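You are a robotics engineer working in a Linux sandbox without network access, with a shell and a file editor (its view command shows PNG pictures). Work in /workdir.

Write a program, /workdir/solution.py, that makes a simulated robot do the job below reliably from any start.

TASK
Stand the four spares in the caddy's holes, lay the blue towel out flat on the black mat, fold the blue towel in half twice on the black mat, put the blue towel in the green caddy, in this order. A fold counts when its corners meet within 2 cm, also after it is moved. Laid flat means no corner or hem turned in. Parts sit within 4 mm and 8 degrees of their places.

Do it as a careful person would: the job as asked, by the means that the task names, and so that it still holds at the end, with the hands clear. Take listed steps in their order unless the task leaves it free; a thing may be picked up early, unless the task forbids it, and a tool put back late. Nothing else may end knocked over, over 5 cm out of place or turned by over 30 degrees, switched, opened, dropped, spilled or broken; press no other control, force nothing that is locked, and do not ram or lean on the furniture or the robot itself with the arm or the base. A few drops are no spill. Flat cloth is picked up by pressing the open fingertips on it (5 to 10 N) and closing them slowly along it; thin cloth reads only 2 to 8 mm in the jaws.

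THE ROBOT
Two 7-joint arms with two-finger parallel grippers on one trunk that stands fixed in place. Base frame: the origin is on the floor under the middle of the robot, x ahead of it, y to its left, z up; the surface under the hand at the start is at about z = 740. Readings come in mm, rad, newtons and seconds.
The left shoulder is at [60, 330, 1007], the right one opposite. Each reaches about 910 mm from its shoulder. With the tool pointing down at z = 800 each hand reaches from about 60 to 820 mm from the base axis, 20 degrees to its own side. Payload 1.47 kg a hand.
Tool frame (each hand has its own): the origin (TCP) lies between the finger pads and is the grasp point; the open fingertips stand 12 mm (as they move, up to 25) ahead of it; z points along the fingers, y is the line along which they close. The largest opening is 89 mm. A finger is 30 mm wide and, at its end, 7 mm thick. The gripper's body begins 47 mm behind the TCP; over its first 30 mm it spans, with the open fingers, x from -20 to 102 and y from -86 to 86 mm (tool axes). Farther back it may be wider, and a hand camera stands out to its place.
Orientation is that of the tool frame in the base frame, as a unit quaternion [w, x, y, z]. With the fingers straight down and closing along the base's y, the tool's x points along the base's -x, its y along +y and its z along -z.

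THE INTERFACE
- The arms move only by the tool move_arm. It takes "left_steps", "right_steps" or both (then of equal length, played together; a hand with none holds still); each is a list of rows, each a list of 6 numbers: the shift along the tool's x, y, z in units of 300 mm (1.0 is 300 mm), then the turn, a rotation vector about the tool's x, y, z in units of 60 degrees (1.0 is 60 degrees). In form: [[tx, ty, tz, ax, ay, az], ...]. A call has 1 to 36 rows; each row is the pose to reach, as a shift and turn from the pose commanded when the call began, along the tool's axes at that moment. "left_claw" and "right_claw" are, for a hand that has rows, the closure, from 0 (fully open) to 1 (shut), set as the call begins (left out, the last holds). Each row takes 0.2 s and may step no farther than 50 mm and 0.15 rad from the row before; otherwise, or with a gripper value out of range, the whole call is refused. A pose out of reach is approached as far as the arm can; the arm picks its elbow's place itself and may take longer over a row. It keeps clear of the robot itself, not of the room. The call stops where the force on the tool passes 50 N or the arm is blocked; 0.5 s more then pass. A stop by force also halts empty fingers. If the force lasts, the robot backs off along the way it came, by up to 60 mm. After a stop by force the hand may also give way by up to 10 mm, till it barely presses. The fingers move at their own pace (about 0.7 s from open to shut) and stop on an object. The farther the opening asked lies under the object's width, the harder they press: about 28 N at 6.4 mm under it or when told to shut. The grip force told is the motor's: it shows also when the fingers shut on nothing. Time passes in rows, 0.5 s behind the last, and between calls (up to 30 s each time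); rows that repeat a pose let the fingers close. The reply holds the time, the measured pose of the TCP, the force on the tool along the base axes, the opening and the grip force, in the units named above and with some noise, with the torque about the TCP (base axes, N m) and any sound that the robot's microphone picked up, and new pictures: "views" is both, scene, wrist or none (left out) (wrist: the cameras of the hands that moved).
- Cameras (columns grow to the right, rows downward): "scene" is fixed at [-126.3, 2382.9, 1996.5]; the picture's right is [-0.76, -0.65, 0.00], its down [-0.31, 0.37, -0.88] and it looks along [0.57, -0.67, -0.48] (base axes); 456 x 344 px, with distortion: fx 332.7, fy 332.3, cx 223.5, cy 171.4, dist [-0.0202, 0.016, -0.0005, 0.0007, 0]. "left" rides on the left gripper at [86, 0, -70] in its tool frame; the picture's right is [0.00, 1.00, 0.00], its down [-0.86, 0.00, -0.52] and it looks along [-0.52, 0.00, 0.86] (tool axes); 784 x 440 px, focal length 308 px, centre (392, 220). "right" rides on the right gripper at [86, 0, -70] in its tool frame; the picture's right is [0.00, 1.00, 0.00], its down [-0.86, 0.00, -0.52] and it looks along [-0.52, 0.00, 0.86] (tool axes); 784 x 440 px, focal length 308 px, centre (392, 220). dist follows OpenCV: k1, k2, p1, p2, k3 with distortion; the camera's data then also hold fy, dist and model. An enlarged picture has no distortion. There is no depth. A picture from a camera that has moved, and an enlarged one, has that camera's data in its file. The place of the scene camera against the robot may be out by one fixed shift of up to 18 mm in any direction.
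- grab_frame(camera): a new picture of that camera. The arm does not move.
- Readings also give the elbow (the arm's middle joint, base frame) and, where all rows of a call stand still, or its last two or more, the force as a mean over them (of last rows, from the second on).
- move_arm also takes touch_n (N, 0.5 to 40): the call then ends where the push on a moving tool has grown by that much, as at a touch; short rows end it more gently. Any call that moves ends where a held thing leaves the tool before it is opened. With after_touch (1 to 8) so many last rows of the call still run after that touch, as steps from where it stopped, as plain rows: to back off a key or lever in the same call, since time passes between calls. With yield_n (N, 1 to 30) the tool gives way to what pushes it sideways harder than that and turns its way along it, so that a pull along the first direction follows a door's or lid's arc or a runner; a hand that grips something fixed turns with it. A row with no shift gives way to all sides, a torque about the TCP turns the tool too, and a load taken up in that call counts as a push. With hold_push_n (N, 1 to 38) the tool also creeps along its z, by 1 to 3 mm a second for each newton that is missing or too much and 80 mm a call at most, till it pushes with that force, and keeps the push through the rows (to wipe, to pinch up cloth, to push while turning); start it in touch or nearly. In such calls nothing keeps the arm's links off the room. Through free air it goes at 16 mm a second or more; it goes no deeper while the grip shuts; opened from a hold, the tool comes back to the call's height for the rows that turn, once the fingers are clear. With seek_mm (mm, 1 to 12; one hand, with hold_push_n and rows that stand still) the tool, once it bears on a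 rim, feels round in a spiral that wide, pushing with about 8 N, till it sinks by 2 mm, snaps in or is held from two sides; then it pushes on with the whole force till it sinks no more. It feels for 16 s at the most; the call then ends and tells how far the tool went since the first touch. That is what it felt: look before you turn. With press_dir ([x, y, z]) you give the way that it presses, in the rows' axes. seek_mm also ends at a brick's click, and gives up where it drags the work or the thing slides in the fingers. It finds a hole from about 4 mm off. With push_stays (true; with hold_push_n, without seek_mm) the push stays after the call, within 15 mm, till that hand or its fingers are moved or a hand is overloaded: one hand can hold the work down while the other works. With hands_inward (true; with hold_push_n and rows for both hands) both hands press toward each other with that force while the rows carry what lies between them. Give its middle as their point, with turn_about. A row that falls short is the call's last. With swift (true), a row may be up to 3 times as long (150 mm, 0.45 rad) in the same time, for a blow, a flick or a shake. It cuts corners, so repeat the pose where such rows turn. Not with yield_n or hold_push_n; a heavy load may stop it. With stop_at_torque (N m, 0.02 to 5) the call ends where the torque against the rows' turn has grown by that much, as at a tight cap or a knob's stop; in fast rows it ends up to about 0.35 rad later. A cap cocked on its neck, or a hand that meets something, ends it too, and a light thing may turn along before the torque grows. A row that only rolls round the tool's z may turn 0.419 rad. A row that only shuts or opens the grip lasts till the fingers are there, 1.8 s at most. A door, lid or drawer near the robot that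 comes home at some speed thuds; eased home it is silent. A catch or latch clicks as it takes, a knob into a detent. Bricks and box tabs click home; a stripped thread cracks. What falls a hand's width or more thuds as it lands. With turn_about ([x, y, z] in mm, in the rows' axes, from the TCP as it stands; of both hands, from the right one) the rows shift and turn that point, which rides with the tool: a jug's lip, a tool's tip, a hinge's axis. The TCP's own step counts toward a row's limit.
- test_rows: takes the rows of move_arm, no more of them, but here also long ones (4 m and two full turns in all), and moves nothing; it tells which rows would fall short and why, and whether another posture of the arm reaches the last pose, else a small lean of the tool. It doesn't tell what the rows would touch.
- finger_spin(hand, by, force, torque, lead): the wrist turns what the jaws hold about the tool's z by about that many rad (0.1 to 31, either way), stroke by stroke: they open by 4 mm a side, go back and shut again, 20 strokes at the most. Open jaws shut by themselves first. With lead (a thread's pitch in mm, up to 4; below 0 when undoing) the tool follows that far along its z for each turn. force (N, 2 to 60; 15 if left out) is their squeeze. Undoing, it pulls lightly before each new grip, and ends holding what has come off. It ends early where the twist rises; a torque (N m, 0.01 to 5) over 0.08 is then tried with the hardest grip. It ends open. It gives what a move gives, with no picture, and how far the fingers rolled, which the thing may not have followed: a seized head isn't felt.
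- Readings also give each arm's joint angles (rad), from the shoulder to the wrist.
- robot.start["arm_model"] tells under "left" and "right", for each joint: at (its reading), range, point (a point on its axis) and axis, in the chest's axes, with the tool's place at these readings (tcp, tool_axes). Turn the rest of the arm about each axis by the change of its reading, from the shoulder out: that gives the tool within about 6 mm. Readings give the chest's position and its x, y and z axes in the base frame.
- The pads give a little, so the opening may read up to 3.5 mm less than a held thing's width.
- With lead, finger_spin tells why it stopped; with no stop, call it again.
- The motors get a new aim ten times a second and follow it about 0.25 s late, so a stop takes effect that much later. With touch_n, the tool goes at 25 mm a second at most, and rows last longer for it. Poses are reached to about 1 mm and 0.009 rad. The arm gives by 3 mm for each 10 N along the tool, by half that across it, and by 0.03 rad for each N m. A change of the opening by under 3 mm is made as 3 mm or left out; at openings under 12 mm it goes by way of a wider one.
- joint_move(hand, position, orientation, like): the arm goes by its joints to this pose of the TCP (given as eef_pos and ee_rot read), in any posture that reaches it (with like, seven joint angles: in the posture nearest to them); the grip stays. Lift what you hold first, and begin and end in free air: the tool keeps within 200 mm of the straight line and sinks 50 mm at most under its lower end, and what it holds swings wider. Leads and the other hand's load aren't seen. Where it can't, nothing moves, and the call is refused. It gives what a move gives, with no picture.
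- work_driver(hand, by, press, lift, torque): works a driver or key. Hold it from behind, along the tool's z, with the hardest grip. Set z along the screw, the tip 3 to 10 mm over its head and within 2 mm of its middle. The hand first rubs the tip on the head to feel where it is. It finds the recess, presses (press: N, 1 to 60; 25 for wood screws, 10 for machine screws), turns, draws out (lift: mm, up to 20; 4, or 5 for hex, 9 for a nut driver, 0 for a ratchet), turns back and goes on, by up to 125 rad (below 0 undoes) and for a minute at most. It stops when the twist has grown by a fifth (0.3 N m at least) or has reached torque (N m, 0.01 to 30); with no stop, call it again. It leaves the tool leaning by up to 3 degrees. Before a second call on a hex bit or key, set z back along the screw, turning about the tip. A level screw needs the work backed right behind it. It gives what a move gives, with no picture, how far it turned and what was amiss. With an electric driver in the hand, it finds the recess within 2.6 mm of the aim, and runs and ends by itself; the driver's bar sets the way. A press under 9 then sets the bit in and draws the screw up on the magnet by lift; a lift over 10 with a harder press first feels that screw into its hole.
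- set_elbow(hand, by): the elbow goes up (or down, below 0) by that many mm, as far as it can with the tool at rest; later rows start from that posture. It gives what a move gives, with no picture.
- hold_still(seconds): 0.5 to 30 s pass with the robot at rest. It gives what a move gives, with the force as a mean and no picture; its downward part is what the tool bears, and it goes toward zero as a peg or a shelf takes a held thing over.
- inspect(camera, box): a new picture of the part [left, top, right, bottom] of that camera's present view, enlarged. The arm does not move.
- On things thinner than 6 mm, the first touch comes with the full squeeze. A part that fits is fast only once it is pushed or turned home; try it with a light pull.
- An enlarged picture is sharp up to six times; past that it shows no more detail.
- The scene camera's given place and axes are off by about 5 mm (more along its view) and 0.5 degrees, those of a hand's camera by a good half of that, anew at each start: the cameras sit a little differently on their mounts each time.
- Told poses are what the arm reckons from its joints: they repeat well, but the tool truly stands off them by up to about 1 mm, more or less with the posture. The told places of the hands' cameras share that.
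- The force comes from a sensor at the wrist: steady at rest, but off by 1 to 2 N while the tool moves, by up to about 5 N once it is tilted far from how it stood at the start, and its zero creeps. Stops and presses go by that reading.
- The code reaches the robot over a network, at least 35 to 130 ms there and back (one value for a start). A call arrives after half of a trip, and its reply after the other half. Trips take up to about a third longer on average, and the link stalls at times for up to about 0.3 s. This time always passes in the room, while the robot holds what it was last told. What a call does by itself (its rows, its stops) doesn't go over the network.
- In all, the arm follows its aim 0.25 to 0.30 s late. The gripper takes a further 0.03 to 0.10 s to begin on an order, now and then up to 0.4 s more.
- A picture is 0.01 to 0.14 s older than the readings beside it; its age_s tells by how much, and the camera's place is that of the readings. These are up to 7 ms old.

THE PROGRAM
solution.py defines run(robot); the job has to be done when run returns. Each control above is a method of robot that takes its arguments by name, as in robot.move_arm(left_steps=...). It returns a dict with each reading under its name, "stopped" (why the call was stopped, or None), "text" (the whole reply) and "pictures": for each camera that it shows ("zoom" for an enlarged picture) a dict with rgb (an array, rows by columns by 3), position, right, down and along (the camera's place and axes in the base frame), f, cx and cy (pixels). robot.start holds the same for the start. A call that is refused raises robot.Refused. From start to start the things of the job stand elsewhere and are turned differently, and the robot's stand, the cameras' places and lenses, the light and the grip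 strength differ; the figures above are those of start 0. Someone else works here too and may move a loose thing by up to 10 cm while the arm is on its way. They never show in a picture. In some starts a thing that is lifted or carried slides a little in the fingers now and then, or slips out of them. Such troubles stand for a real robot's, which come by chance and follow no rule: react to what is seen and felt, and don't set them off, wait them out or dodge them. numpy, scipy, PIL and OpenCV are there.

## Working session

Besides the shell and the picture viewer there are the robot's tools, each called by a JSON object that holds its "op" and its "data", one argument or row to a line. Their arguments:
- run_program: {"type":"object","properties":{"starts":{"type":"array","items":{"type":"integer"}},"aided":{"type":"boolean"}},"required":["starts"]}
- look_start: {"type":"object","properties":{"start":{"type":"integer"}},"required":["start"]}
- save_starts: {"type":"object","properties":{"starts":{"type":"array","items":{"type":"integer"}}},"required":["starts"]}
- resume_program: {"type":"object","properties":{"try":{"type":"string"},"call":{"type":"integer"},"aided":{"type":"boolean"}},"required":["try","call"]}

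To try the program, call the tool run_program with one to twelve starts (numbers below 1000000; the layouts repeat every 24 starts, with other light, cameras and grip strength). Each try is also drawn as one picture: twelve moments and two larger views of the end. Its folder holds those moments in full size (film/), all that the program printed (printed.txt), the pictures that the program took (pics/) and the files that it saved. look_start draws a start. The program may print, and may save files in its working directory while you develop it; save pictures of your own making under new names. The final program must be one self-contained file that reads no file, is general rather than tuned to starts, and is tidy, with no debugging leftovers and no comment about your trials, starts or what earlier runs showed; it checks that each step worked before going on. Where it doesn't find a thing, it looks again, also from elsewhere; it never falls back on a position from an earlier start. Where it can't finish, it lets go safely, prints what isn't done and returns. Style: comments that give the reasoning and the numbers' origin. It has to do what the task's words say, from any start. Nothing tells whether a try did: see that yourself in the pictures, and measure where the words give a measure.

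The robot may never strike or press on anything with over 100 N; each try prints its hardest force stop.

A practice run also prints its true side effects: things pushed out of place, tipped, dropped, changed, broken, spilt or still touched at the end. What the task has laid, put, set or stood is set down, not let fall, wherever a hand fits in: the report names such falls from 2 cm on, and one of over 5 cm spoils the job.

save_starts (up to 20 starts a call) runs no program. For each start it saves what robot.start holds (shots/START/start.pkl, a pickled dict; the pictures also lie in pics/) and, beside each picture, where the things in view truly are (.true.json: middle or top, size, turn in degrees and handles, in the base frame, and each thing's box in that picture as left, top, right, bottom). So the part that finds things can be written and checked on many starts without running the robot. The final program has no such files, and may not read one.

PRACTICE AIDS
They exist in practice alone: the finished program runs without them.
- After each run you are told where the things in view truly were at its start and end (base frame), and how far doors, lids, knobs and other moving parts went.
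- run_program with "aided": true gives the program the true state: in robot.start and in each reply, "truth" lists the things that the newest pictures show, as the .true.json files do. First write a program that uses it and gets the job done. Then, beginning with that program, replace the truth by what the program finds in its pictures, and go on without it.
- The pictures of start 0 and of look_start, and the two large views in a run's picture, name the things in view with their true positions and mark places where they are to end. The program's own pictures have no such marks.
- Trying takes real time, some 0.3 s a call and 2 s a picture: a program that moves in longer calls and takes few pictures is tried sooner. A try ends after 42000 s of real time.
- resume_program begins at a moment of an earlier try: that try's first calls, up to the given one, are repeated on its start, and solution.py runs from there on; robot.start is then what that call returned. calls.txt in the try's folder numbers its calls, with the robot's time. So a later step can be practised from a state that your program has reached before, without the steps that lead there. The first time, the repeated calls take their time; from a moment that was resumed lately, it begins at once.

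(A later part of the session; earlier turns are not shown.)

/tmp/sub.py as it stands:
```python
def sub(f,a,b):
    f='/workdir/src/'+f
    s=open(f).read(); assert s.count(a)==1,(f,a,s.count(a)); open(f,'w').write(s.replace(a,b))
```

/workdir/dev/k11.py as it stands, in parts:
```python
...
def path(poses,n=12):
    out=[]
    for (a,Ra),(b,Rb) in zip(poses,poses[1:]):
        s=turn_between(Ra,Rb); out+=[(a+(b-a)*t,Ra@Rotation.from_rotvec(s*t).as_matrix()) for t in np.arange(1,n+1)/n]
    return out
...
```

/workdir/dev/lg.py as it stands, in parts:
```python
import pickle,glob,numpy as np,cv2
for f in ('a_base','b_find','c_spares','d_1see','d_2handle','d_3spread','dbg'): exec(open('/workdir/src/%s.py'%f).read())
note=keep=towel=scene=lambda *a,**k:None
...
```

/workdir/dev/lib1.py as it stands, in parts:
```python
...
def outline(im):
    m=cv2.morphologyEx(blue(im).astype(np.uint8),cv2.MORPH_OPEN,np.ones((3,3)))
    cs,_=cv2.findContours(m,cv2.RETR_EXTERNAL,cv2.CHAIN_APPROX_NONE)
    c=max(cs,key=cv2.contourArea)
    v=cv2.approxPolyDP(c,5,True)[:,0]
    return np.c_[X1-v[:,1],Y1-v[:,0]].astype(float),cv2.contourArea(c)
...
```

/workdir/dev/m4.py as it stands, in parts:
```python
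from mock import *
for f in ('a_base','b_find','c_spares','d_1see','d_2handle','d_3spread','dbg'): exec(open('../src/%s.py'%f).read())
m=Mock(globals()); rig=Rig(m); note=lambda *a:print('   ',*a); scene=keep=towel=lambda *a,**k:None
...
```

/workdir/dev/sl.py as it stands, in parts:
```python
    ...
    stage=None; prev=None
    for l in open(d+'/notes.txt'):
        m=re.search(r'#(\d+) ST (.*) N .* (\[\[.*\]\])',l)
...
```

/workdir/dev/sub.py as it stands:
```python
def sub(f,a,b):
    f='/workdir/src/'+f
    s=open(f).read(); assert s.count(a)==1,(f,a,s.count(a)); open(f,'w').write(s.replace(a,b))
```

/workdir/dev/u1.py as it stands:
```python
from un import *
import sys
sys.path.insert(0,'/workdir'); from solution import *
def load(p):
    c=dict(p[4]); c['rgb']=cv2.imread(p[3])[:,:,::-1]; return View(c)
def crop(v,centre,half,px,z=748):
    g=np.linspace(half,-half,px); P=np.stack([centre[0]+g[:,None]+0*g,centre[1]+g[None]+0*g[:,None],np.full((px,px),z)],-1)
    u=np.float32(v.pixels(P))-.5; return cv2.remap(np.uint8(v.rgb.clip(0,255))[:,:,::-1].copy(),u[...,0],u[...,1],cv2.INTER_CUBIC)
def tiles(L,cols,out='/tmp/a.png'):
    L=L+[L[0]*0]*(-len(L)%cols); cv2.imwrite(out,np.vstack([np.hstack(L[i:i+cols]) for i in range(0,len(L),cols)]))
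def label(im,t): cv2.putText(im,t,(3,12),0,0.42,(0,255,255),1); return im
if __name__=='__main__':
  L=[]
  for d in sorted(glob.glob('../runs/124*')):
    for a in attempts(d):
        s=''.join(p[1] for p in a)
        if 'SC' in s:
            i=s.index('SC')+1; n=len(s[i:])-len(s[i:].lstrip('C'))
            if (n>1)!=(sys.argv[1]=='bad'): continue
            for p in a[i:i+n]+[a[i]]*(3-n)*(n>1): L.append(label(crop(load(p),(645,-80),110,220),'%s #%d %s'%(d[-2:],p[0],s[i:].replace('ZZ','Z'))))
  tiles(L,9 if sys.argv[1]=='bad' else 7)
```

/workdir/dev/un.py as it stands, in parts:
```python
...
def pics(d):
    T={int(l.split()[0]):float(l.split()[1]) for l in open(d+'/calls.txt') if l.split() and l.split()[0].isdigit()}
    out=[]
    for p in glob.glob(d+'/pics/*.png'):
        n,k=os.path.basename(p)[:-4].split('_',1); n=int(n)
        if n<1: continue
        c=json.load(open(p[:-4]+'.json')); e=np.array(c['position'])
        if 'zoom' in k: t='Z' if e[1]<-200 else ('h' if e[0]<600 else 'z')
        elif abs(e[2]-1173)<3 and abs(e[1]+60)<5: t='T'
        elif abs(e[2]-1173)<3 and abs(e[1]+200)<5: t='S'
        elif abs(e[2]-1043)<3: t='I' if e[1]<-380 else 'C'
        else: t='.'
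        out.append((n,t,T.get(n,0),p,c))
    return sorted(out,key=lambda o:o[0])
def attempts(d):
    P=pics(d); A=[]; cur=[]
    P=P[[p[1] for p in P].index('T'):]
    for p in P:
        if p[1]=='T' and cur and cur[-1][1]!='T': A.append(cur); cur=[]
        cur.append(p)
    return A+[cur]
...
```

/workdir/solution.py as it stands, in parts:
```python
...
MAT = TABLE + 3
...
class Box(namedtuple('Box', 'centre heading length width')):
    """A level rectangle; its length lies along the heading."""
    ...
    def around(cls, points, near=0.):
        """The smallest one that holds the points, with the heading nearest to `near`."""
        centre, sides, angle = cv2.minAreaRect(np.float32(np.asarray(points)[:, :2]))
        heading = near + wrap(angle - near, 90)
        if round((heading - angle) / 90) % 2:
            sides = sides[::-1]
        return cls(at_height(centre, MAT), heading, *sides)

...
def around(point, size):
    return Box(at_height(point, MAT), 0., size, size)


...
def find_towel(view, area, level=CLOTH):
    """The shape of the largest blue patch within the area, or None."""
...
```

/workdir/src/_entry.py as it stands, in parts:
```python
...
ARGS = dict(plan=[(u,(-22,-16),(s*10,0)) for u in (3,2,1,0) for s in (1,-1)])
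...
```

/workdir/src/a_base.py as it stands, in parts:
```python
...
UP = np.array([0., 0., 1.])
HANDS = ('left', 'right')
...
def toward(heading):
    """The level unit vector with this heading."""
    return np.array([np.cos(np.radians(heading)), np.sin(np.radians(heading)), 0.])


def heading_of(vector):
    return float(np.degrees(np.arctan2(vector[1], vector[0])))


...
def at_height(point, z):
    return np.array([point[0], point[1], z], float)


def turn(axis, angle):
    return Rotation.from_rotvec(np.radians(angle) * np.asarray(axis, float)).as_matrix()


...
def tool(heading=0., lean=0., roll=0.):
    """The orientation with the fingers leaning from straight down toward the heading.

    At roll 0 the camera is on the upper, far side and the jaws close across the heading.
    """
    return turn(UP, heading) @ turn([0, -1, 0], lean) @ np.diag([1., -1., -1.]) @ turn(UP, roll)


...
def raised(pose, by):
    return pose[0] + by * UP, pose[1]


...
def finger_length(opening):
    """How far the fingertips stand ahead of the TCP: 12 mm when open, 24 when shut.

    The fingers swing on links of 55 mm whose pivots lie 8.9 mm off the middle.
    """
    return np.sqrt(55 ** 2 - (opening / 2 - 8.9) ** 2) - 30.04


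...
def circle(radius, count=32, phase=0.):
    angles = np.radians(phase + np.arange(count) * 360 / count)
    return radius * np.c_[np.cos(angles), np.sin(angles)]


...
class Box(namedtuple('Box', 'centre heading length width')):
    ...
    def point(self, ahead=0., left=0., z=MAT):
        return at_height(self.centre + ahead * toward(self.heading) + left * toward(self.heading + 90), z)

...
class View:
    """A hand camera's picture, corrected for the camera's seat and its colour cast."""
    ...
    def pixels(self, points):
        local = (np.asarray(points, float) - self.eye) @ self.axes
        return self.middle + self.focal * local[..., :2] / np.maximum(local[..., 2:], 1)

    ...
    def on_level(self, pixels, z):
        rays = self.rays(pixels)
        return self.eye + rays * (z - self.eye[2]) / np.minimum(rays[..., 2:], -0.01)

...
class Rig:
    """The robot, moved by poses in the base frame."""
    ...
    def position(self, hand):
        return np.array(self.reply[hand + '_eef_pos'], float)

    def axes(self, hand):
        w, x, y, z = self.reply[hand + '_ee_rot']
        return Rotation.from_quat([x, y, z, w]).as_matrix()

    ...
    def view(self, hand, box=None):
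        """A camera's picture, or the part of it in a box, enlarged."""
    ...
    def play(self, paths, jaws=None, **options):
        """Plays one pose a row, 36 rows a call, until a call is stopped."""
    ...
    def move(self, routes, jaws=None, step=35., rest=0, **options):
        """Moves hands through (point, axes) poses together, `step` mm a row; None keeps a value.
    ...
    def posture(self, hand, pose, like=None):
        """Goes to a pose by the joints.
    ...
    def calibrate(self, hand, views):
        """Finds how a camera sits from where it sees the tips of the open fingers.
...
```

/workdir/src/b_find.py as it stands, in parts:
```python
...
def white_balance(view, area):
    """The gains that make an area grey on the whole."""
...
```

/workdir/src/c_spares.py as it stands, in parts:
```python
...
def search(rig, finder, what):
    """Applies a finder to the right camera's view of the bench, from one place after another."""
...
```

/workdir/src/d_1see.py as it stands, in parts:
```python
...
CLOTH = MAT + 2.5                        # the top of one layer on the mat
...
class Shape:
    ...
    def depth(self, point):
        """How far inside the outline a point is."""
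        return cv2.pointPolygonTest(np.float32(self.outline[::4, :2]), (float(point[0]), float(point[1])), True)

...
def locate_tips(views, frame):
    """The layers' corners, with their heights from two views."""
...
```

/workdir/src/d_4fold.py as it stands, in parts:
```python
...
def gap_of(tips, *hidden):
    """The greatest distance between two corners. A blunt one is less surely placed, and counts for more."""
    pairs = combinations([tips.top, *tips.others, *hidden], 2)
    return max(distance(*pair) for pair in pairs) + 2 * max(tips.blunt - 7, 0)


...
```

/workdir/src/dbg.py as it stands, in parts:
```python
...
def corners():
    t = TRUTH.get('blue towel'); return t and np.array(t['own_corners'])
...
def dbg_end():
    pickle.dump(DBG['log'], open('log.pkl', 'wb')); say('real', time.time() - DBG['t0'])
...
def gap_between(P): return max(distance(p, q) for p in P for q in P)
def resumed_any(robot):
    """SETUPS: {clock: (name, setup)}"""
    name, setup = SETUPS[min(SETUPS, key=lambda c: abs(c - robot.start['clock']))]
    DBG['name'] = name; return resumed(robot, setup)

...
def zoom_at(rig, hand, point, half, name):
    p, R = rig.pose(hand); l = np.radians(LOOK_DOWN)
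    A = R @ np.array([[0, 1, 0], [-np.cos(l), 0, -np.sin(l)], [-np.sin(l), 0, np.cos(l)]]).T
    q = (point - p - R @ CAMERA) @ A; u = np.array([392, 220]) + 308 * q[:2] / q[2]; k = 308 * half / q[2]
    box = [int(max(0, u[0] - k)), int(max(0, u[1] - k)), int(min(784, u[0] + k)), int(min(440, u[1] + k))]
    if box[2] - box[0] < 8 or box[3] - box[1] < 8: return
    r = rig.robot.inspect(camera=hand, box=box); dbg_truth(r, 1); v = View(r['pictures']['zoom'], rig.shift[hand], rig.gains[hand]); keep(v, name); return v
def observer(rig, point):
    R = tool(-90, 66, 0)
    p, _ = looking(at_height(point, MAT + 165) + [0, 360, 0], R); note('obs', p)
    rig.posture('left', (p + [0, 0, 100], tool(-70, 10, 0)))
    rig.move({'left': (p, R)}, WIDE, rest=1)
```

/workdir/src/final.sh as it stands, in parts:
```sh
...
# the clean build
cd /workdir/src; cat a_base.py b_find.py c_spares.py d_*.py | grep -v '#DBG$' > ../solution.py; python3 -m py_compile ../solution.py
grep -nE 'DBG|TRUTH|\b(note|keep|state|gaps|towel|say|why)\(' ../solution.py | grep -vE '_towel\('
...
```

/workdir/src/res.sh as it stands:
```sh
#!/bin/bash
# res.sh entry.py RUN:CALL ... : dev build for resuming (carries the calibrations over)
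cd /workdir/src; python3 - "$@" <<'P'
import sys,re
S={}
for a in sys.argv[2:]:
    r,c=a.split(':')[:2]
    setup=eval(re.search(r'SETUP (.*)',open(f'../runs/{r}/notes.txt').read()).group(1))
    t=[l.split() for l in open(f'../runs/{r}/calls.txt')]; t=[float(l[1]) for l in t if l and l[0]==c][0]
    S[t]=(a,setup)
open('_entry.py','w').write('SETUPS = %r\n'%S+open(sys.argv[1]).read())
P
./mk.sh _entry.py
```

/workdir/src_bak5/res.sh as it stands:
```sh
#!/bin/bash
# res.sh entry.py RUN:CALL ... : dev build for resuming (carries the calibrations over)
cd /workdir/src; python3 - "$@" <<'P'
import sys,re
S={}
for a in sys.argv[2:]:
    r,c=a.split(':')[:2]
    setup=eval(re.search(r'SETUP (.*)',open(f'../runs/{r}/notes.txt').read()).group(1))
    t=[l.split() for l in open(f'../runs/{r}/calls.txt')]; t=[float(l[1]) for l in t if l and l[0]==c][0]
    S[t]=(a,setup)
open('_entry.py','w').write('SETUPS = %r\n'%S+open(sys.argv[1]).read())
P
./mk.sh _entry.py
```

```bash
cd /workdir/dev && diff <(grep -v '#DBG$' ../runs/123_start84/solution.py | sed -n '/^OVERHANG/,/^def run/p') <(sed -n '/^OVERHANG/,/^def run/p' ../solution.py) | head -70; ls -l --time-style=full-iso ../runs/124*/printed.txt | cut -c30-; cat > u2.py <<'E'
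from u1 import *
import re
for d in sorted(glob.glob('../runs/12[34]*')):
    ops=[float(m) for m in re.findall(r'ST scraped 15 (\S+)',open(d+'/notes.txt').read())] if '123' in d else None
    try: A=attempts(d)
    except ValueError: continue
    for a in A:
        s=''.join(p[1] for p in a)
        if 'SC' not in s: continue
        i=s.index('SC')+1; j=s.index('CC')
        h=find_towel(load(a[j]),around((600,-85),420),MAT+5); p=find_towel(load(a[i]),around((600,-85),420),MAT+10); p0=find_towel(load(a[j+1]),around((600,-85),420),MAT+10)
        b=Box.around(p.outline); y=b.centre[1]
        xs=lambda sh:sh.outline[np.abs(sh.outline[:,1]-y)<12][:,0]
        far=xs(h)[xs(h)>620].mean(); near=xs(p)[xs(p)<620].mean(); near0=xs(p0)[xs(p0)<620].mean(); pf=xs(p)[xs(p)>620].mean()
        print(d[-2:],a[i][0],'bottom %.1f (landed %.1f) len %.1f near %.1f head %.1f'%(far-near,far-near0,pf-near,near,b.heading),s[i:].replace('ZZ','Z'),ops.pop(0) if ops else '')
E
python u2.py | sort -k4 -n
```

```text
4a5
> MEETING = 20                             # the task's limit for the gap between corners
7,10c8,10
< # Gripped by its closed side, the folded towel's upper half draws back by 12 mm, and on the way it
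< # shifts 8 mm to the left. So it is given half of that as a lead, ahead and to the right.
< LEAD = (6, -4)
< LIMITS = (25, 99)
---
> # Gripped by its closed side, the folded towel's upper half draws back by about 6 mm, and on the way it
> # shifts as much to the left. So it is given half of that as a lead, ahead and to the right.
> LEAD = (3, -3)
160c160
<     slide is kept short, and the lowest corner is taken to be where it was seen at first.
---
>     slide is kept short, and as it may hide a corner it is not trusted to gain more than 7 mm.
162,170c162,169
<     frame, lowest = open_corner(pile, 4), None
<     for again in (True, False):
<         top, others, _ = tips = find_tips(rig, frame)
<         if lowest is None:
<             lowest = at_height(max([top, *others], key=lambda tip: tip @ toward(frame.heading)), CLOTH + 1)
<         gap = gap_of(tips, lowest)
<         if not again or gap < 14.5 or distance(top[:2], lowest[:2]) < 8:
<             return gap
<         slide_corner(rig, frame, 4, top, 0.55 * (lowest - top))
---
>     frame = open_corner(pile, 4)
>     top, others, _ = tips = find_tips(rig, frame)
>     lowest = at_height(max([top, *others], key=lambda tip: tip @ toward(frame.heading)), CLOTH + 1)
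>     gap = gap_of(tips, lowest)
>     if gap < 15.5 or distance(top[:2], lowest[:2]) < 8:
>         return gap
>     slide_corner(rig, frame, 4, top, 0.55 * (lowest - top))
>     return max(gap_of(find_tips(rig, frame), lowest), gap - 7)
264c263
<         if rig.opening('right') > 2.3:
---
>         if rig.opening('right') > 3.2:                # four layers read 4 mm or more, the outer two alone up to 2.7
297c296
<     """Takes the towel out of the caddy again, if it is there; returns where it was let go."""
---
>     """Takes the towel out of the caddy again, if there is enough of it to pinch; returns where it was let go."""
299c298,299
<     if shape is None:
---
>     spots = [floor.point(ahead, left) for ahead in range(-40, 41, 10) for left in range(-30, 61, 10)]
>     if shape is None or max(map(shape.depth, spots)) < PINCH / 2:
301d300
<     spots = [floor.point(ahead, left) for ahead in range(-40, 41, 10) for left in range(-30, 31, 10)]
303c302,304
<     rig.move({'right': (at_height(rig.position('right'), MAT + 360), None)})
---
>     # Rising any higher over the caddy, the forearm would meet the wall.
>     rig.move({'right': [(at_height(rig.position('right'), MAT + 170), None),
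>                         outstretched('right', floor.point(-40, floor.width / 2 + 70, MAT + 320), 20)]})
315a317,325
> def fold_twice(rig, bench, shape):
>     """Returns the rectangle round the folded towel, and its corners' gap."""
>     half = fold_once(rig, bench, shape)
>     corner, hem = match_hems(rig, bench, half)
>     half = Box.around(look_closely(rig, half.centre, 2).outline)
>     pile = fold_again(rig, bench, half, corner, hem)
>     return pile, square_up(rig, pile, corner)
> 
> 
317c327
<     """Spreads, folds and stows the towel; whatever goes wrong after the spreading, it starts afresh."""
---
>     """Spreads, folds and stows the towel. A fold cannot be undone neatly, so after a bad one it starts afresh."""
319,327c329,330
 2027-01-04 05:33:46.191261834 +0000 ../runs/124_start1000/printed.txt
 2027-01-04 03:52:27.738851379 +0000 ../runs/124_start1001/printed.txt
 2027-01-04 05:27:01.263460313 +0000 ../runs/124_start1002/printed.txt
 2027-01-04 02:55:34.283004674 +0000 ../runs/124_start1003/printed.txt
 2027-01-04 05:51:55.420221125 +0000 ../runs/124_start1004/printed.txt
 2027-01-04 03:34:53.606898719 +0000 ../runs/124_start1005/printed.txt
 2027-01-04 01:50:06.671181059 +0000 ../runs/124_start1006/printed.txt
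 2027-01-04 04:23:36.158767471 +0000 ../runs/124_start1007/printed.txt
 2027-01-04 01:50:27.751180112 +0000 ../runs/124_start1008/printed.txt
 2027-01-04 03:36:42.418893833 +0000 ../runs/124_start1009/printed.txt
 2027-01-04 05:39:35.948398391 +0000 ../runs/124_start1010/printed.txt
 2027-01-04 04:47:40.310702615 +0000 ../runs/124_start1011/printed.txt
84 478 bottom 116.3 (landed 118.9) len 124.3 near 578.3 head 0.0 CIZZII 6.4
07 1182 bottom 117.8 (landed 120.6) len 118.4 near 580.3 head -0.4 CIZZI 
01 685 bottom 118.0 (landed 118.3) len 134.7 near 592.1 head -0.0 CCCI 
03 1238 bottom 118.5 (landed 119.6) len 119.4 near 581.5 head -0.3 CIZ 
94 678 bottom 118.5 (landed 116.5) len 133.4 near 580.6 head 1.7 CCCIZZI 0.0
95 712 bottom 119.0 (landed 119.8) len 129.5 near 579.1 head 4.0 CIZI 6.1
95 471 bottom 119.2 (landed 119.4) len 129.8 near 589.0 head -0.1 CIZII 6.3
07 1872 bottom 119.7 (landed 119.1) len 125.7 near 585.7 head -0.4 CCCI 
01 1902 bottom 120.5 (landed 120.6) len 130.3 near 577.8 head 2.4 CIZ 
85 370 bottom 120.5 (landed 121.2) len 127.8 near 587.6 head 0.8 CIZZII 6.0
10 1076 bottom 120.7 (landed 123.2) len 129.7 near 587.2 head 2.1 CCCI 
11 552 bottom 121.1 (landed 122.3) len 123.3 near 582.9 head -3.4 CCCI 
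88 510 bottom 121.1 (landed 120.9) len 129.7 near 588.6 head -2.3 CIZII 4.5
94 411 bottom 121.4 (landed 123.7) len 127.7 near 583.0 head -1.0 CIZII 6.1
10 1419 bottom 122.3 (landed 123.8) len 127.3 near 581.0 head 2.5 CCCI 
92 421 bottom 122.8 (landed 124.3) len 126.1 near 586.2 head 0.1 CIZII 4.3
90 903 bottom 122.9 (landed 121.2) len 133.5 near 588.1 head -0.6 CIZZI 6.0
85 632 bottom 123.0 (landed 122.6) len 125.5 near 582.5 head 1.3 CIZI 4.3
92 791 bottom 123.2 (landed 123.1) len 128.0 near 580.1 head -0.3 CIZZI 6.0
88 1122 bottom 123.3 (landed 123.3) len 134.5 near 575.5 head 0.9 CIZZI 2.4
09 1767 bottom 124.4 (landed 125.1) len 126.6 near 581.9 head 1.5 CIZ 
86 538 bottom 124.5 (landed 125.5) len 130.3 near 584.1 head -2.1 CIZII 6.4
07 2281 bottom 124.7 (landed 124.5) len 127.0 near 577.0 head -1.4 CIZZ 
91 411 bottom 124.7 (landed 127.4) len 126.4 near 588.8 head -4.6 CIZII 5.6
05 1700 bottom 124.8 (landed 124.5) len 130.3 near 590.3 head -3.3 CIZ 
11 2661 bottom 124.9 (landed 125.3) len 123.3 near 572.2 head -3.5 CCIZZ 
90 388 bottom 125.0 (landed 128.7) len 127.6 near 582.1 head -1.0 CIZII 4.5
00 2762 bottom 125.2 (landed 125.1) len 132.0 near 582.0 head -0.3 CIZZI 
05 1001 bottom 125.3 (landed 125.1) len 134.3 near 584.1 head 2.7 CCCIZZI 
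08 498 bottom 125.5 (landed 127.2) len 129.2 near 586.7 head -0.6 CIZ 
09 406 bottom 125.9 (landed 126.6) len 130.6 near 577.7 head -0.3 CI 
91 624 bottom 126.0 (landed 125.9) len 130.9 near 584.6 head -1.1 CIZI 5.6
10 362 bottom 126.5 (landed 126.6) len 124.8 near 577.7 head 1.1 CCCIZZI 
06 456 bottom 126.7 (landed 129.5) len 127.9 near 578.5 head -1.9 CIZ 
00 482 bottom 126.8 (landed 127.2) len 128.7 near 569.8 head -1.0 CCCI 
00 1482 bottom 127.4 (landed 126.8) len 128.5 near 567.4 head -1.9 CCCI 
01 1583 bottom 127.4 (landed 128.5) len 126.4 near 574.2 head -1.3 CCCI 
00 1150 bottom 127.5 (landed 128.0) len 127.6 near 573.7 head -1.3 CI 
00 2389 bottom 127.7 (landed 128.1) len 130.7 near 576.4 head -5.5 CCCI 
02 418 bottom 127.7 (landed 127.5) len 126.3 near 575.1 head -0.2 CIZZI 
04 717 bottom 128.2 (landed 129.4) len 127.9 near 567.3 head -2.4 CCCI 
09 1151 bottom 128.6 (landed 128.1) len 127.9 near 574.0 head -0.1 CI 
02 2519 bottom 128.9 (landed 129.3) len 128.9 near 577.9 head -1.9 CCCI 
00 1944 bottom 129.0 (landed 131.2) len 129.7 near 570.5 head -2.7 CCCI 
```

```bash
cd /workdir/dev && cat > u0.py <<'E'
from un import *
import sys,pickle,functools
src=''.join(l for f in ('a_base','b_find','c_spares','d_1see','d_2handle','d_3spread','d_4fold') for l in open('/workdir/src/%s.py'%f) if not l.rstrip().endswith('#DBG')); exec(src)
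def pic(path):
    c=json.load(open(path[:-4]+'.json')); c['rgb']=cv2.imread(path)[:,:,::-1]; return c
@functools.lru_cache(None)
def setup(d):
    f='/tmp/setup_%s.pkl'%os.path.basename(d)
    if os.path.exists(f): return pickle.load(open(f,'rb'))
    r=Rig.__new__(Rig); r.shift={h:np.zeros(3) for h in HANDS}; g={}
    mat=Box(np.array([690,-85,MAT]),0,370,390)
    for h in HANDS:
        v=View(pic(sorted(glob.glob(d+'/pics/00[1-9]_%s.png'%h))[0])); r.calibrate(h,[View(pic(d+'/pics/000_%s.png'%h)),v]); g[h]=white_balance(v,mat)
    pickle.dump((r.shift,g),open(f,'wb')); return r.shift,g
def load(p):
    s,g=setup(p[3].split('/pics')[0]); return View(pic(p[3]),s['right'],g['right'])
def frame_of(a,b,layers):
    e,f=np.array(a[4]['position']),np.array(b[4]['position']); w=-np.array(a[4]['right']); h=heading_of(w)-90
    return Box(at_height(e-85*toward(h),MAT+2*layers),h-45,0,0)
class Crop:
    def __init__(s,v,centre,half,px,z=748,gain=1):
        s.v,s.c,s.half,s.px,s.z=v,np.array(centre[:2]),half,px,z
        g=np.linspace(half,-half,px); P=np.stack([centre[0]+g[:,None]+0*g,centre[1]+g[None]+0*g[:,None],np.full((px,px),z)],-1)
        u=np.float32(v.pixels(P))-.5; s.im=cv2.remap(np.uint8(v.rgb.clip(0,255))[:,:,::-1].copy(),u[...,0],u[...,1],cv2.INTER_CUBIC)
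        if gain!=1:
            m=s.im[...,0].astype(int)>s.im[...,2]*1.3; med=np.median(s.im[m],0) if m.any() else 0
            s.im=np.uint8(((s.im-med)*gain+[190,130,80]).clip(0,255))
    def q(s,p):
        p=s.v.on_level(s.v.pixels(p),s.z); return tuple(int(k) for k in ((s.half-(p[:2]-s.c))*s.px/2/s.half)[::-1])
    def mark(s,p,col=(0,255,255),r=3): cv2.circle(s.im,s.q(p),r,col,1); return s
    def label(s,t,row=0): cv2.putText(s.im,t,(3,12+13*row),0,0.42,(0,255,255),1); return s
def tiles(L,cols,out='/tmp/a.png'):
    L=[getattr(l,'im',l) for l in L]; z=[l for l in L if l is not None][0]*0; L=[z if l is None else l for l in L]
    L=L+[z]*(-len(L)%cols); cv2.imwrite(out,np.vstack([np.hstack(L[i:i+cols]) for i in range(0,len(L),cols)]))
def folds(pat):
    for d in sorted(glob.glob('/workdir/runs/%s*'%pat)):
        try: A=attempts(d)
        except ValueError: continue
        for a in A: yield d,a,''.join(p[1] for p in a)
E
cat > u3.py <<'E'
from u0 import *
import re
L=[]
for d,a,s in folds('124'):
    if 'CCz' not in s or 'S' in s: continue
    j=s.index('CCz'); k=s.index('h')-2
    f=frame_of(a[k],a[k+1],2); t=locate_tips([load(a[k]),load(a[k+1])],f); low=max(t.others,key=lambda p:p@toward(f.heading+65))
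    row=[Crop(load(a[j]),(600,-80),140,200,gain=2).mark(low,(0,0,255)).label('%s #%d'%(d[-2:],a[j][0])),Crop(load(a[j+1]),(650,-80),115,200,gain=2).mark(low,(0,0,255))]
    ii=list(range(j+2,len(a)-1,2))
    for i in (ii[0],ii[-1]):
        f=frame_of(a[i],a[i+1],4); V=[load(a[i]),load(a[i+1])]; t=locate_tips(V,f)
        c=Crop(V[0],f.point(-15,-15),40,200,gain=2).mark(t.top,(0,255,0)).mark(at_height(low,CLOTH),(0,0,255))
        for o in t.others: c.mark(o)
        row.append(c.label('%d: g%.0f/%.0f b%.1f z%.0f'%(ii.index(i),gap_of(t,at_height(low,CLOTH)),gap_of(t,t.top),t.blunt,t.top[2]-MAT)))
    L+=row
tiles(L,8)
E
time python u3.py
```

```text
real	0m56.210s
user	0m55.493s
sys	0m0.942s
```

View /tmp/a.png

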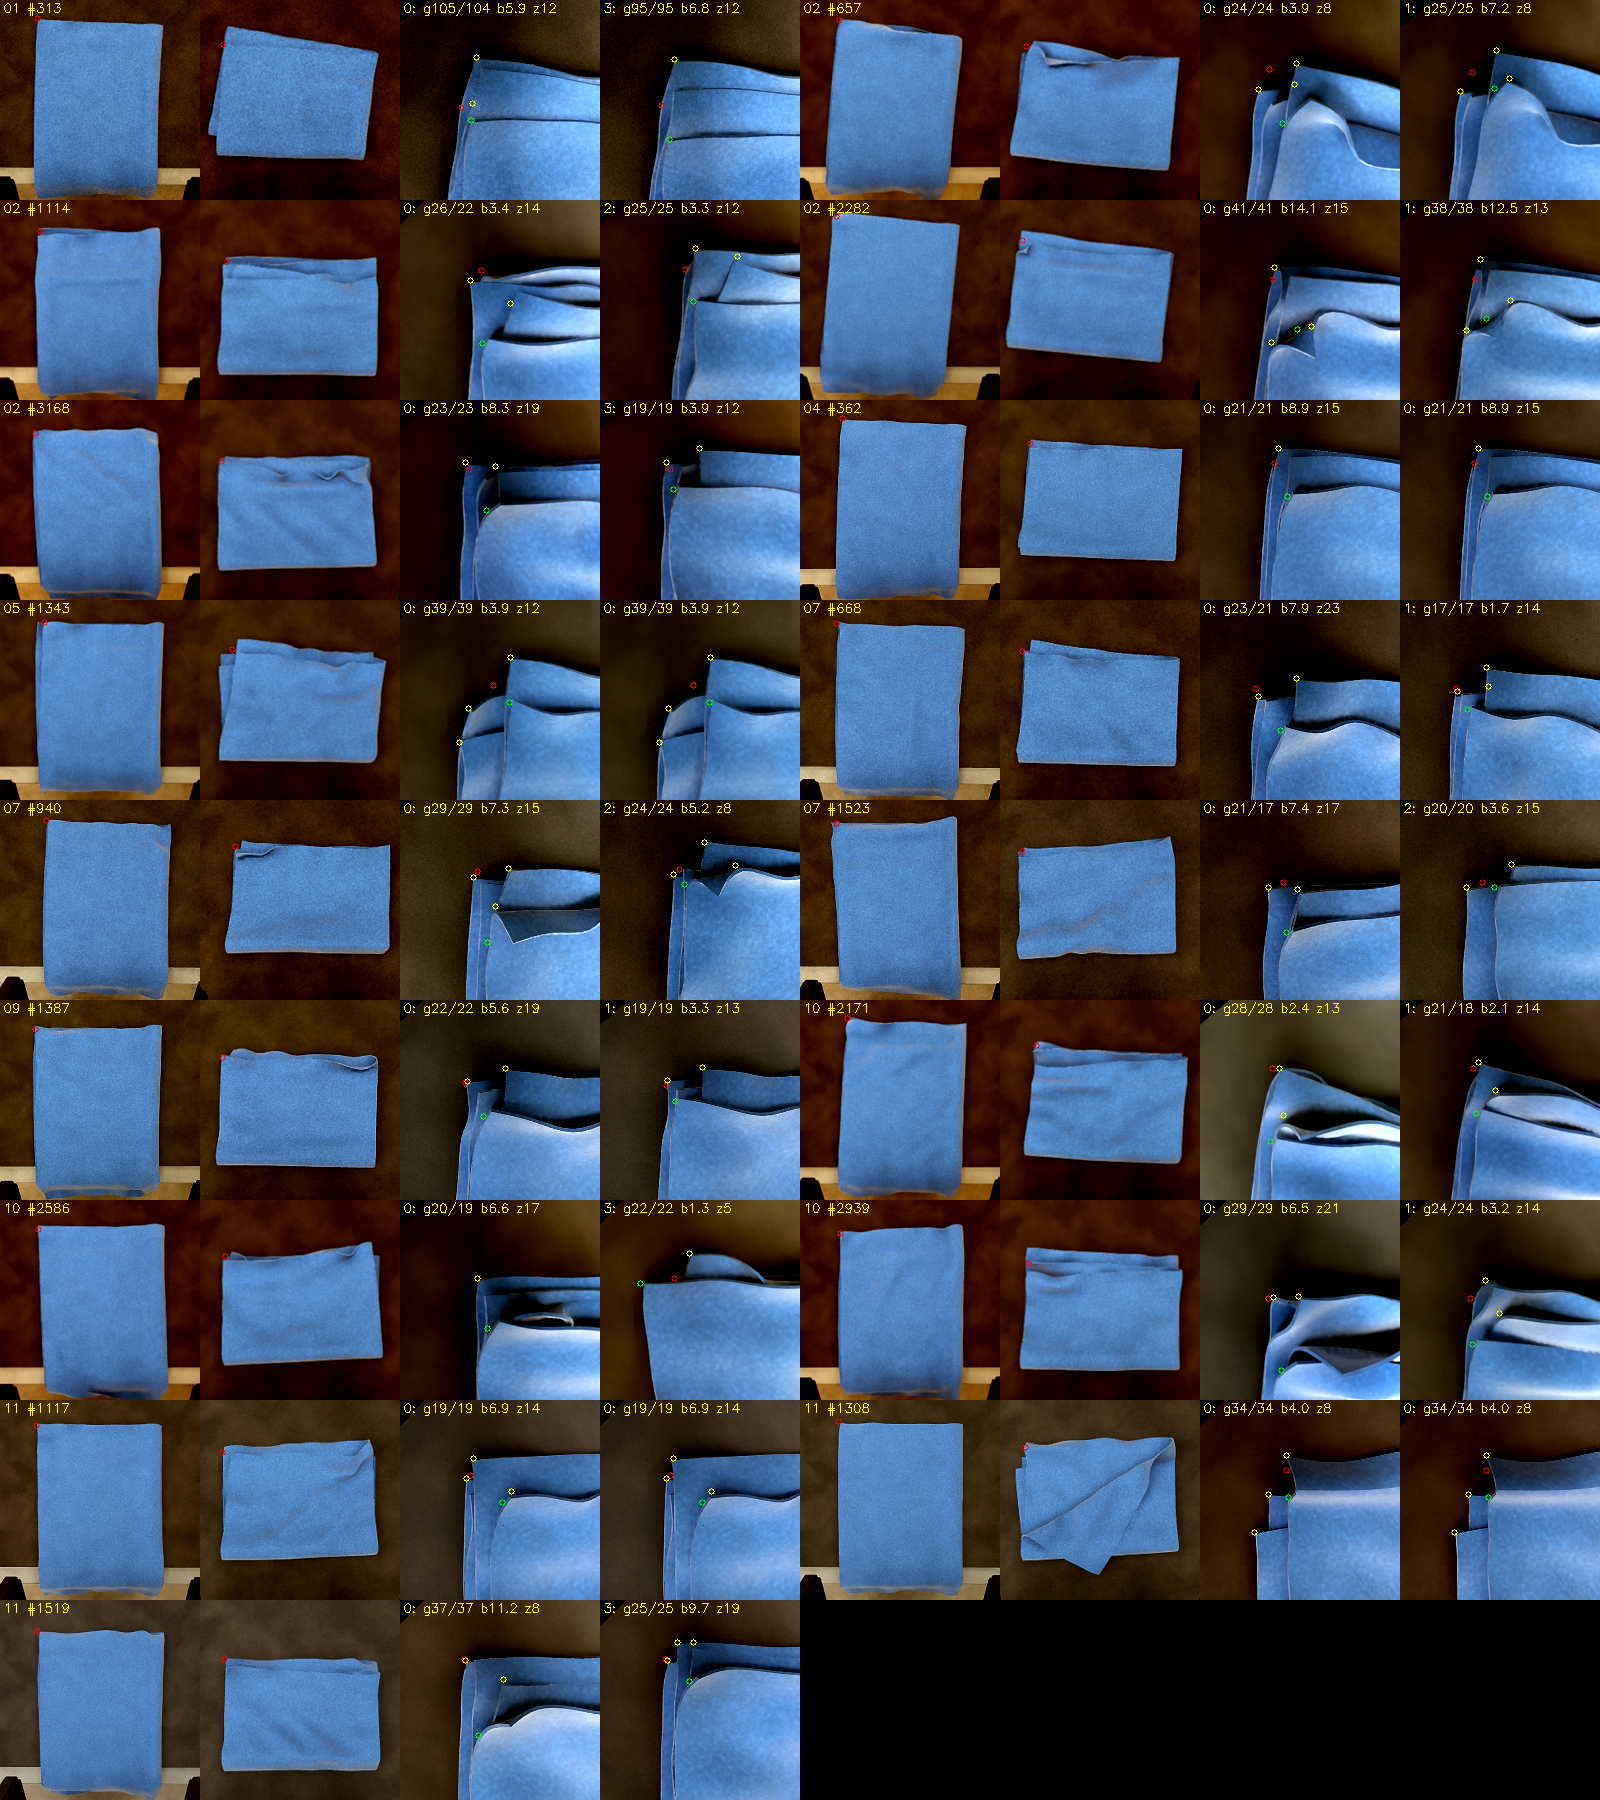

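```bash
cd /workdir/dev && grep -h SETUP ../runs/123_start84/notes.txt; cat > u4.py <<'E'
from u0 import *
S={}
for d in sorted(glob.glob('/workdir/runs/%s*'%sys.argv[1])):
    s,g=setup(d); S[os.path.basename(d)]=dict(shift={h:v.tolist() for h,v in s.items()},gains={h:[float(x) for x in v] for h,v in g.items()},mat=([690,-85,743.],0.,370.,390.))
open('/workdir/src/setups_%s.txt'%sys.argv[1],'w').write(repr(S)); print(list(S.items())[-2])
E
python u4.py 124; cd ../src; python - <<'E'
exec(open('/workdir/dev/sub.py').read())
sub('res.sh',"""    setup=eval(re.search(r'SETUP (.*)',open(f'../runs/{r}/notes.txt').read()).group(1))""","""    try: setup=eval(re.search(r'SETUP (.*)',open(f'../runs/{r}/notes.txt').read()).group(1))
    except FileNotFoundError: setup=eval(open(f'setups_{r[:3]}.txt').read())[r]""")
E
cat ex.sh; cat > x11.py <<'E'
def xscrape(rig, edge, inward, bite, steps, push=10, look=None, tilt0=8, gap=8, lean=0):
    """steps: (opening, tilt, pin shift inward)"""
    def tilted(tilt):
        return turn(np.cross(inward, UP), tilt) @ tool(heading_of(inward) - 90)
    def to_pin(axes, opening):
        return axes @ [0, -opening / 2, finger_length(opening)]
    def tell(tag):
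        o = max(rig.opening('right'), 0); p, R = rig.pose('right'); a = p + to_pin(R, o); b = a + o * R[:, 1]
        F, T = (np.array([rig.reply['right_ft_force'], rig.reply['right_ft_torque']]) - free); f, t = F @ R, T @ R
        where = (1000 * t[0] + finger_length(o) * f[1]) / max(-f[2], 2) / (o / 2 + 3.5)
        say(tag, 'o', o, 'pin', (a - edge) @ inward, a[2] - MAT, 'out', (b - edge) @ inward, b[2] - MAT, 'F', F @ inward, F[2], 'w', where, rig.stopped and rig.stopped[:60] or '')
        if look: look(tag)
    opening = bite + gap
    pose = at_height(edge + bite * inward, CLOTH) - to_pin(tilted(tilt0), opening), tilted(tilt0)
    rig.posture('right', raised(pose, 110))
    rig.move({'right': raised(pose, 32)}, opening, rest=2)
    free = np.array([rig.reply['right_ft_force'], rig.reply['right_ft_torque']])
    if look: look('before')
    rig.move({'right': pose}, step=5, touch_n=4)
    rig.play({'right': [rig.pose('right')] * 2}, hold_push_n=push); tell('down')
    for narrower, tilt, shift in steps:
        pin = rig.position('right') + to_pin(rig.axes('right'), opening) + shift * inward
        rig.play({'right': [(pin - to_pin(tilted(tilt), narrower), tilted(tilt))] * 2}, hold_push_n=push); tell('moved')
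        if narrower != opening: rig.play({'right': [rig.pose('right')] * 2}, narrower, hold_push_n=push); tell('shut')
        opening = narrower
    rig.move({'right': (rig.position('right') + 15 * UP, None)}, touch_n=30); tell('up')

def run(robot):
    rig, bench = resumed_any(robot)
    try:
        shape = find_towel(rig.view('right'), around((645, -80), 420), MAT + 10)
        pile = Box.around(shape.outline); side = pile.point(-pile.length / 2, ARGS.pop('left', 0)); side = side - shape.depth(side) * toward(pile.heading)
        c0 = corners(); o = np.argsort(c0[:, 2]); rel = lambda: say('REL', (corners()[o] - c0[o]).round().astype(int).tolist(), 'gap', gap_between(corners()))
        say('side', side, (c0[o] - c0[o[0]]).round().astype(int).tolist())
        look = None
        if ARGS.pop('see', 0):
            observer(rig, side)
            def look(tag): zoom_at(rig, 'left', side + [8, 15, 8], 32, tag)
        xscrape(rig, side, toward(pile.heading), look=look, **ARGS); rel()
        rig.move({'right': (rig.position('right') + [-25, 0, 10], None)}); say(rig.opening('right')); rel()
    except Setback as e: say('SETBACK', e)
    finally: dbg_end()
E
```

```text
11 #7 SETUP {'mat': [[686.0, -81.0, 743.0], 0.0, 368.0, 390.0], 'shift': {'left': [1.96, 1.44, -4.2], 'right': [0.08, -0.94, -3.61]}, 'gains': {'left': [0.9800000190734863, 0.9919999837875366, 1.0299999713897705], 'right': [0.9789999723434448, 0.9909999966621399, 1.031999945640564]}}
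('124_start1010', {'shift': {'left': [-1.4479328862573968, -0.04938009086834474, 1.9855262698801117], 'right': [2.303043256145776, 1.3780060860290866, 0.5489073158022941]}, 'gains': {'left': [0.9189189076423645, 1.0149253606796265, 1.0793651342391968], 'right': [0.9291666746139526, 1.0045045614242554, 1.0772947072982788]}, 'mat': ([690, -85, 743.0], 0.0, 370.0, 390.0)})
#!/bin/bash
# ex.sh file 'ARGS'
cd /workdir/src; (echo "ARGS = dict($2)"; cat $1) > _v.py; ./res.sh _v.py $(cat states.txt)
```

```bash
cd /workdir/src && echo "124_start1010:362 124_start1011:552 124_start1000:482 124_start1009:406 124_start1006:456 124_start1002:418" > states.txt; grep -n "^36[0-4] " ../runs/124_start1010/calls.txt; tail -2 ../runs/124_start1006/calls.txt; ls ../runs/124_start1006/pics | tail -3;  ./ex.sh x11.py "see=1,bite=15,steps=[(17.25,10,0),(11.5,13,0),(5.75,18,0),(0,22,0)]"
```

```text
360:360 601.0 s move_arm
361:361 602.0 s move_arm
362:362 603.0 s move_arm
363:363 604.2 s move_arm
364:364 605.1 s move_arm
432 761.6 s move_arm
433 761.7 s inspect
481_zoom.png
483_zoom.json
483_zoom.png
Traceback (most recent call last):
  File "<stdin>", line 7, in <module>
IndexError: list index out of range
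```

```bash
cd /workdir/dev && python - <<'E'
exec(open('/workdir/dev/sub.py').read())
sub('/workdir/dev/un.py',"""    return sorted(out,key=lambda o:o[0])""","""    out=sorted(out,key=lambda o:o[0]); C=[int(l.split()[0]) for l in open(d+'/calls.txt') if 'grab' in l or 'inspect' in l]
    assert len(C)==len(out),(len(C),len(out))
    return [(n,o[1],T[n],*o[3:]) for n,o in zip(C,out)]""")
E
python u2.py | grep -v '[0-9]$' | sort -k1,1 -k2n | awk '{print $1,$2,$4,$13}' | tr '\n' ';'
```

```text
00 482 126.8 CCCI;00 1150 127.5 CI;00 1482 127.4 CCCI;00 1944 129.0 CCCI;00 2389 127.7 CCCI;00 2762 125.2 CIZZI;01 685 118.0 CCCI;01 1583 127.4 CCCI;01 1902 120.5 CIZ;02 418 127.7 CIZZI;02 2519 128.9 CCCI;03 1238 118.5 CIZ;04 717 128.2 CCCI;05 1001 125.3 CCCIZZI;05 1700 124.8 CIZ;06 456 126.7 CIZ;07 1182 117.8 CIZZI;07 1872 119.7 CCCI;07 2281 124.7 CIZZ;08 498 125.5 CIZ;09 406 125.9 CI;09 1151 128.6 CI;09 1767 124.4 CIZ;10 362 126.5 CCCIZZI;10 1076 120.7 CCCI;10 1419 122.3 CCCI;11 552 121.1 CCCI;11 2661 124.9 CCIZZ;Traceback (most recent call last):
  File "<stdin>", line 2, in <module>
  File "<string>", line 3, in sub
FileNotFoundError: [Errno 2] No such file or directory: '/workdir/src//workdir/dev/un.py'
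```

```bash
cd /workdir/dev && python - <<'E'
exec(open('/workdir/dev/sub.py').read())
sub('../dev/un.py',"""    return sorted(out,key=lambda o:o[0])""","""    out=sorted(out,key=lambda o:o[0]); C=[int(l.split()[0]) for l in open(d+'/calls.txt') if 'grab' in l or 'inspect' in l]
    assert len(C)==len(out),(len(C),len(out))
    return [(n,o[1],T[n],*o[3:]) for n,o in zip(C,out)]""")
E
python u2.py | grep -v '[0-9]$' | sort -k1,1 -k2n | awk '{print $1,$2,$4,$13}' | tr '\n' ';'; grep -n "^33[0-9] " ../runs/124_start1010/calls.txt
```

```text
00 431 126.8 CCCI;00 1081 127.5 CI;00 1408 127.4 CCCI;00 1865 129.0 CCCI;00 2306 127.7 CCCI;00 2676 125.2 CIZZI;01 627 118.0 CCCI;01 1507 127.4 CCCI;01 1822 120.5 CIZ;02 370 127.7 CIZZI;02 2433 128.9 CCCI;03 1167 118.5 CIZ;04 658 128.2 CCCI;05 935 125.3 CCCIZZI;05 1623 124.8 CIZ;06 407 126.7 CIZ;07 1111 117.8 CIZZI;07 1792 119.7 CCCI;07 2197 124.7 CIZZ;08 447 125.5 CIZ;09 360 125.9 CI;09 1083 128.6 CI;09 1690 124.4 CIZ;10 317 126.5 CCCIZZI;10 1008 120.7 CCCI;10 1346 122.3 CCCI;11 498 121.1 CCCI;11 2575 124.9 CCIZZ;330:330 560.8 s move_arm
331:331 561.6 s move_arm
332:332 563.6 s move_arm
333:333 564.8 s move_arm
334:334 565.6 s joint_move
335:335 567.9 s joint_move
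336:336 569.3 s move_arm
337:337 569.3 s grab_frame
338:338 571.5 s joint_move
339:339 573.1 s move_arm
```

```bash
cd /workdir/src && echo "124_start1010:317 124_start1011:498 124_start1000:431 124_start1009:360 124_start1006:407 124_start1002:370" > states.txt; ./ex.sh x11.py "see=1,bite=15,steps=[(17.25,10,0),(11.5,13,0),(5.75,18,0),(0,22,0)]"
```

```text
(no output)
```

{"op": "resume_program", "data": {
  "try": "124_start1010",
  "call": 317,
  "aided": true
}}

```text
start 1010: the program ran to its end; ended at 563 s after 28 calls; force stops 0; side effects: shop towel is still touched; picture: runs/125_start1010/film.png
truly, at the start (base frame, mm): grease pot middle [667.0, 8.0, 770.0], turned -114.0 degrees; oil phial middle [695.0, -90.0, 785.0], turned -99.0 degrees; plug carton middle [683.0, -198.0, 780.0], turned -113.0 degrees; tube spanner middle [627.0, -121.0, 778.0], turned -95.0 degrees; blue towel middle [727.0, 218.0, 759.0], its own corners [[699.0, 221.0, 741.0], [672.0, 152.0, 765.0], [665.0, 182.0, 772.0], [830.0, 277.0, 741.0]], 23% lying open; black mat top [690.0, -85.0, 743.0], turned -90.0 degrees; green caddy top [648.0, -405.0, 744.0], turned -90.0 degrees
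truly, at the end (base frame, mm): grease pot middle [795.0, -340.0, 771.0], turned -123.0 degrees; oil phial middle [796.0, -391.0, 786.0], turned -109.0 degrees; plug carton middle [795.0, -433.0, 781.0], turned -90.0 degrees; tube spanner middle [795.0, -475.0, 779.0], turned -126.0 degrees; blue towel middle [617.0, -81.0, 751.0], its own corners [[681.0, -1.0, 746.0], [685.0, -4.0, 751.0], [670.0, 3.0, 751.0], [682.0, 0.0, 744.0]], 25% lying open; black mat top [690.0, -85.0, 743.0], turned -90.0 degrees; green caddy top [648.0, -405.0, 744.0], turned -90.0 degrees; green caddy middle [675.0, -405.0, 757.0], turned -90.0 degrees
539 side [574.9 -85.2 743. ] [[0, 0, 0], [-1, -1, 3], [4, -5, 6], [0, -5, 10]]
550 down o 23.0 pin 16.2 4.2 out -6.5 0.9 F -3.3 9.2 w -0.8 
552 moved o 24.1 pin 17.3 5.0 out -6.5 1.0 F -8.0 12.3 w -1.1 
553 shut o 17.6 pin 15.1 4.0 out -2.2 1.0 F -3.7 8.4 w -0.7 
554 moved o 18.4 pin 15.9 5.3 out -2.0 1.2 F -9.3 11.3 w -1.2 
555 shut o 13.0 pin 14.8 4.2 out 2.2 1.3 F -6.1 9.4 w -0.5 
556 moved o 11.9 pin 16.4 5.3 out 5.1 1.7 F -6.9 8.4 w -1.3 
558 shut o 7.6 pin 15.3 5.4 out 8.1 3.0 F -5.1 8.6 w -0.4 
559 moved o 7.2 pin 17.3 5.7 out 10.6 3.0 F -6.1 9.0 w -0.4 
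561 shut o 3.2 pin 17.8 6.8 out 14.9 5.6 F -2.9 9.0 w 0.4 
562 up o 2.5 pin 16.5 16.4 out 14.2 15.5 F 0.1 0.2 w -1.4 
562 REL [[-1, 0, 0], [0, 0, 0], [-1, 1, -1], [-8, 5, -2]] gap 12.1
563 2.5
563 REL [[-19, -7, 0], [-19, -7, -1], [-20, -6, 1], [-31, 1, -3]] gap 16.6
563 real 1204.5
```

```bash
cd /workdir/dev; cat > tt.py <<'E'
import glob,cv2,numpy as np,sys
d=sorted(glob.glob('../runs/%s*'%(sys.argv[1] if len(sys.argv)>1 else '')))[-1]
L=[cv2.resize(cv2.imread(p),(360,360)) for p in sorted(glob.glob(d+'/top*.png'))]; cols=4
L=[np.uint8(255*(l/255.)**0.7) for l in L]
L=L+[L[0]*0]*(-len(L)%cols); cv2.imwrite('/tmp/a.png',np.vstack([np.hstack(L[i:i+cols]) for i in range(0,len(L),cols)]))
E
python tt.py
```

```text
(no output)
```

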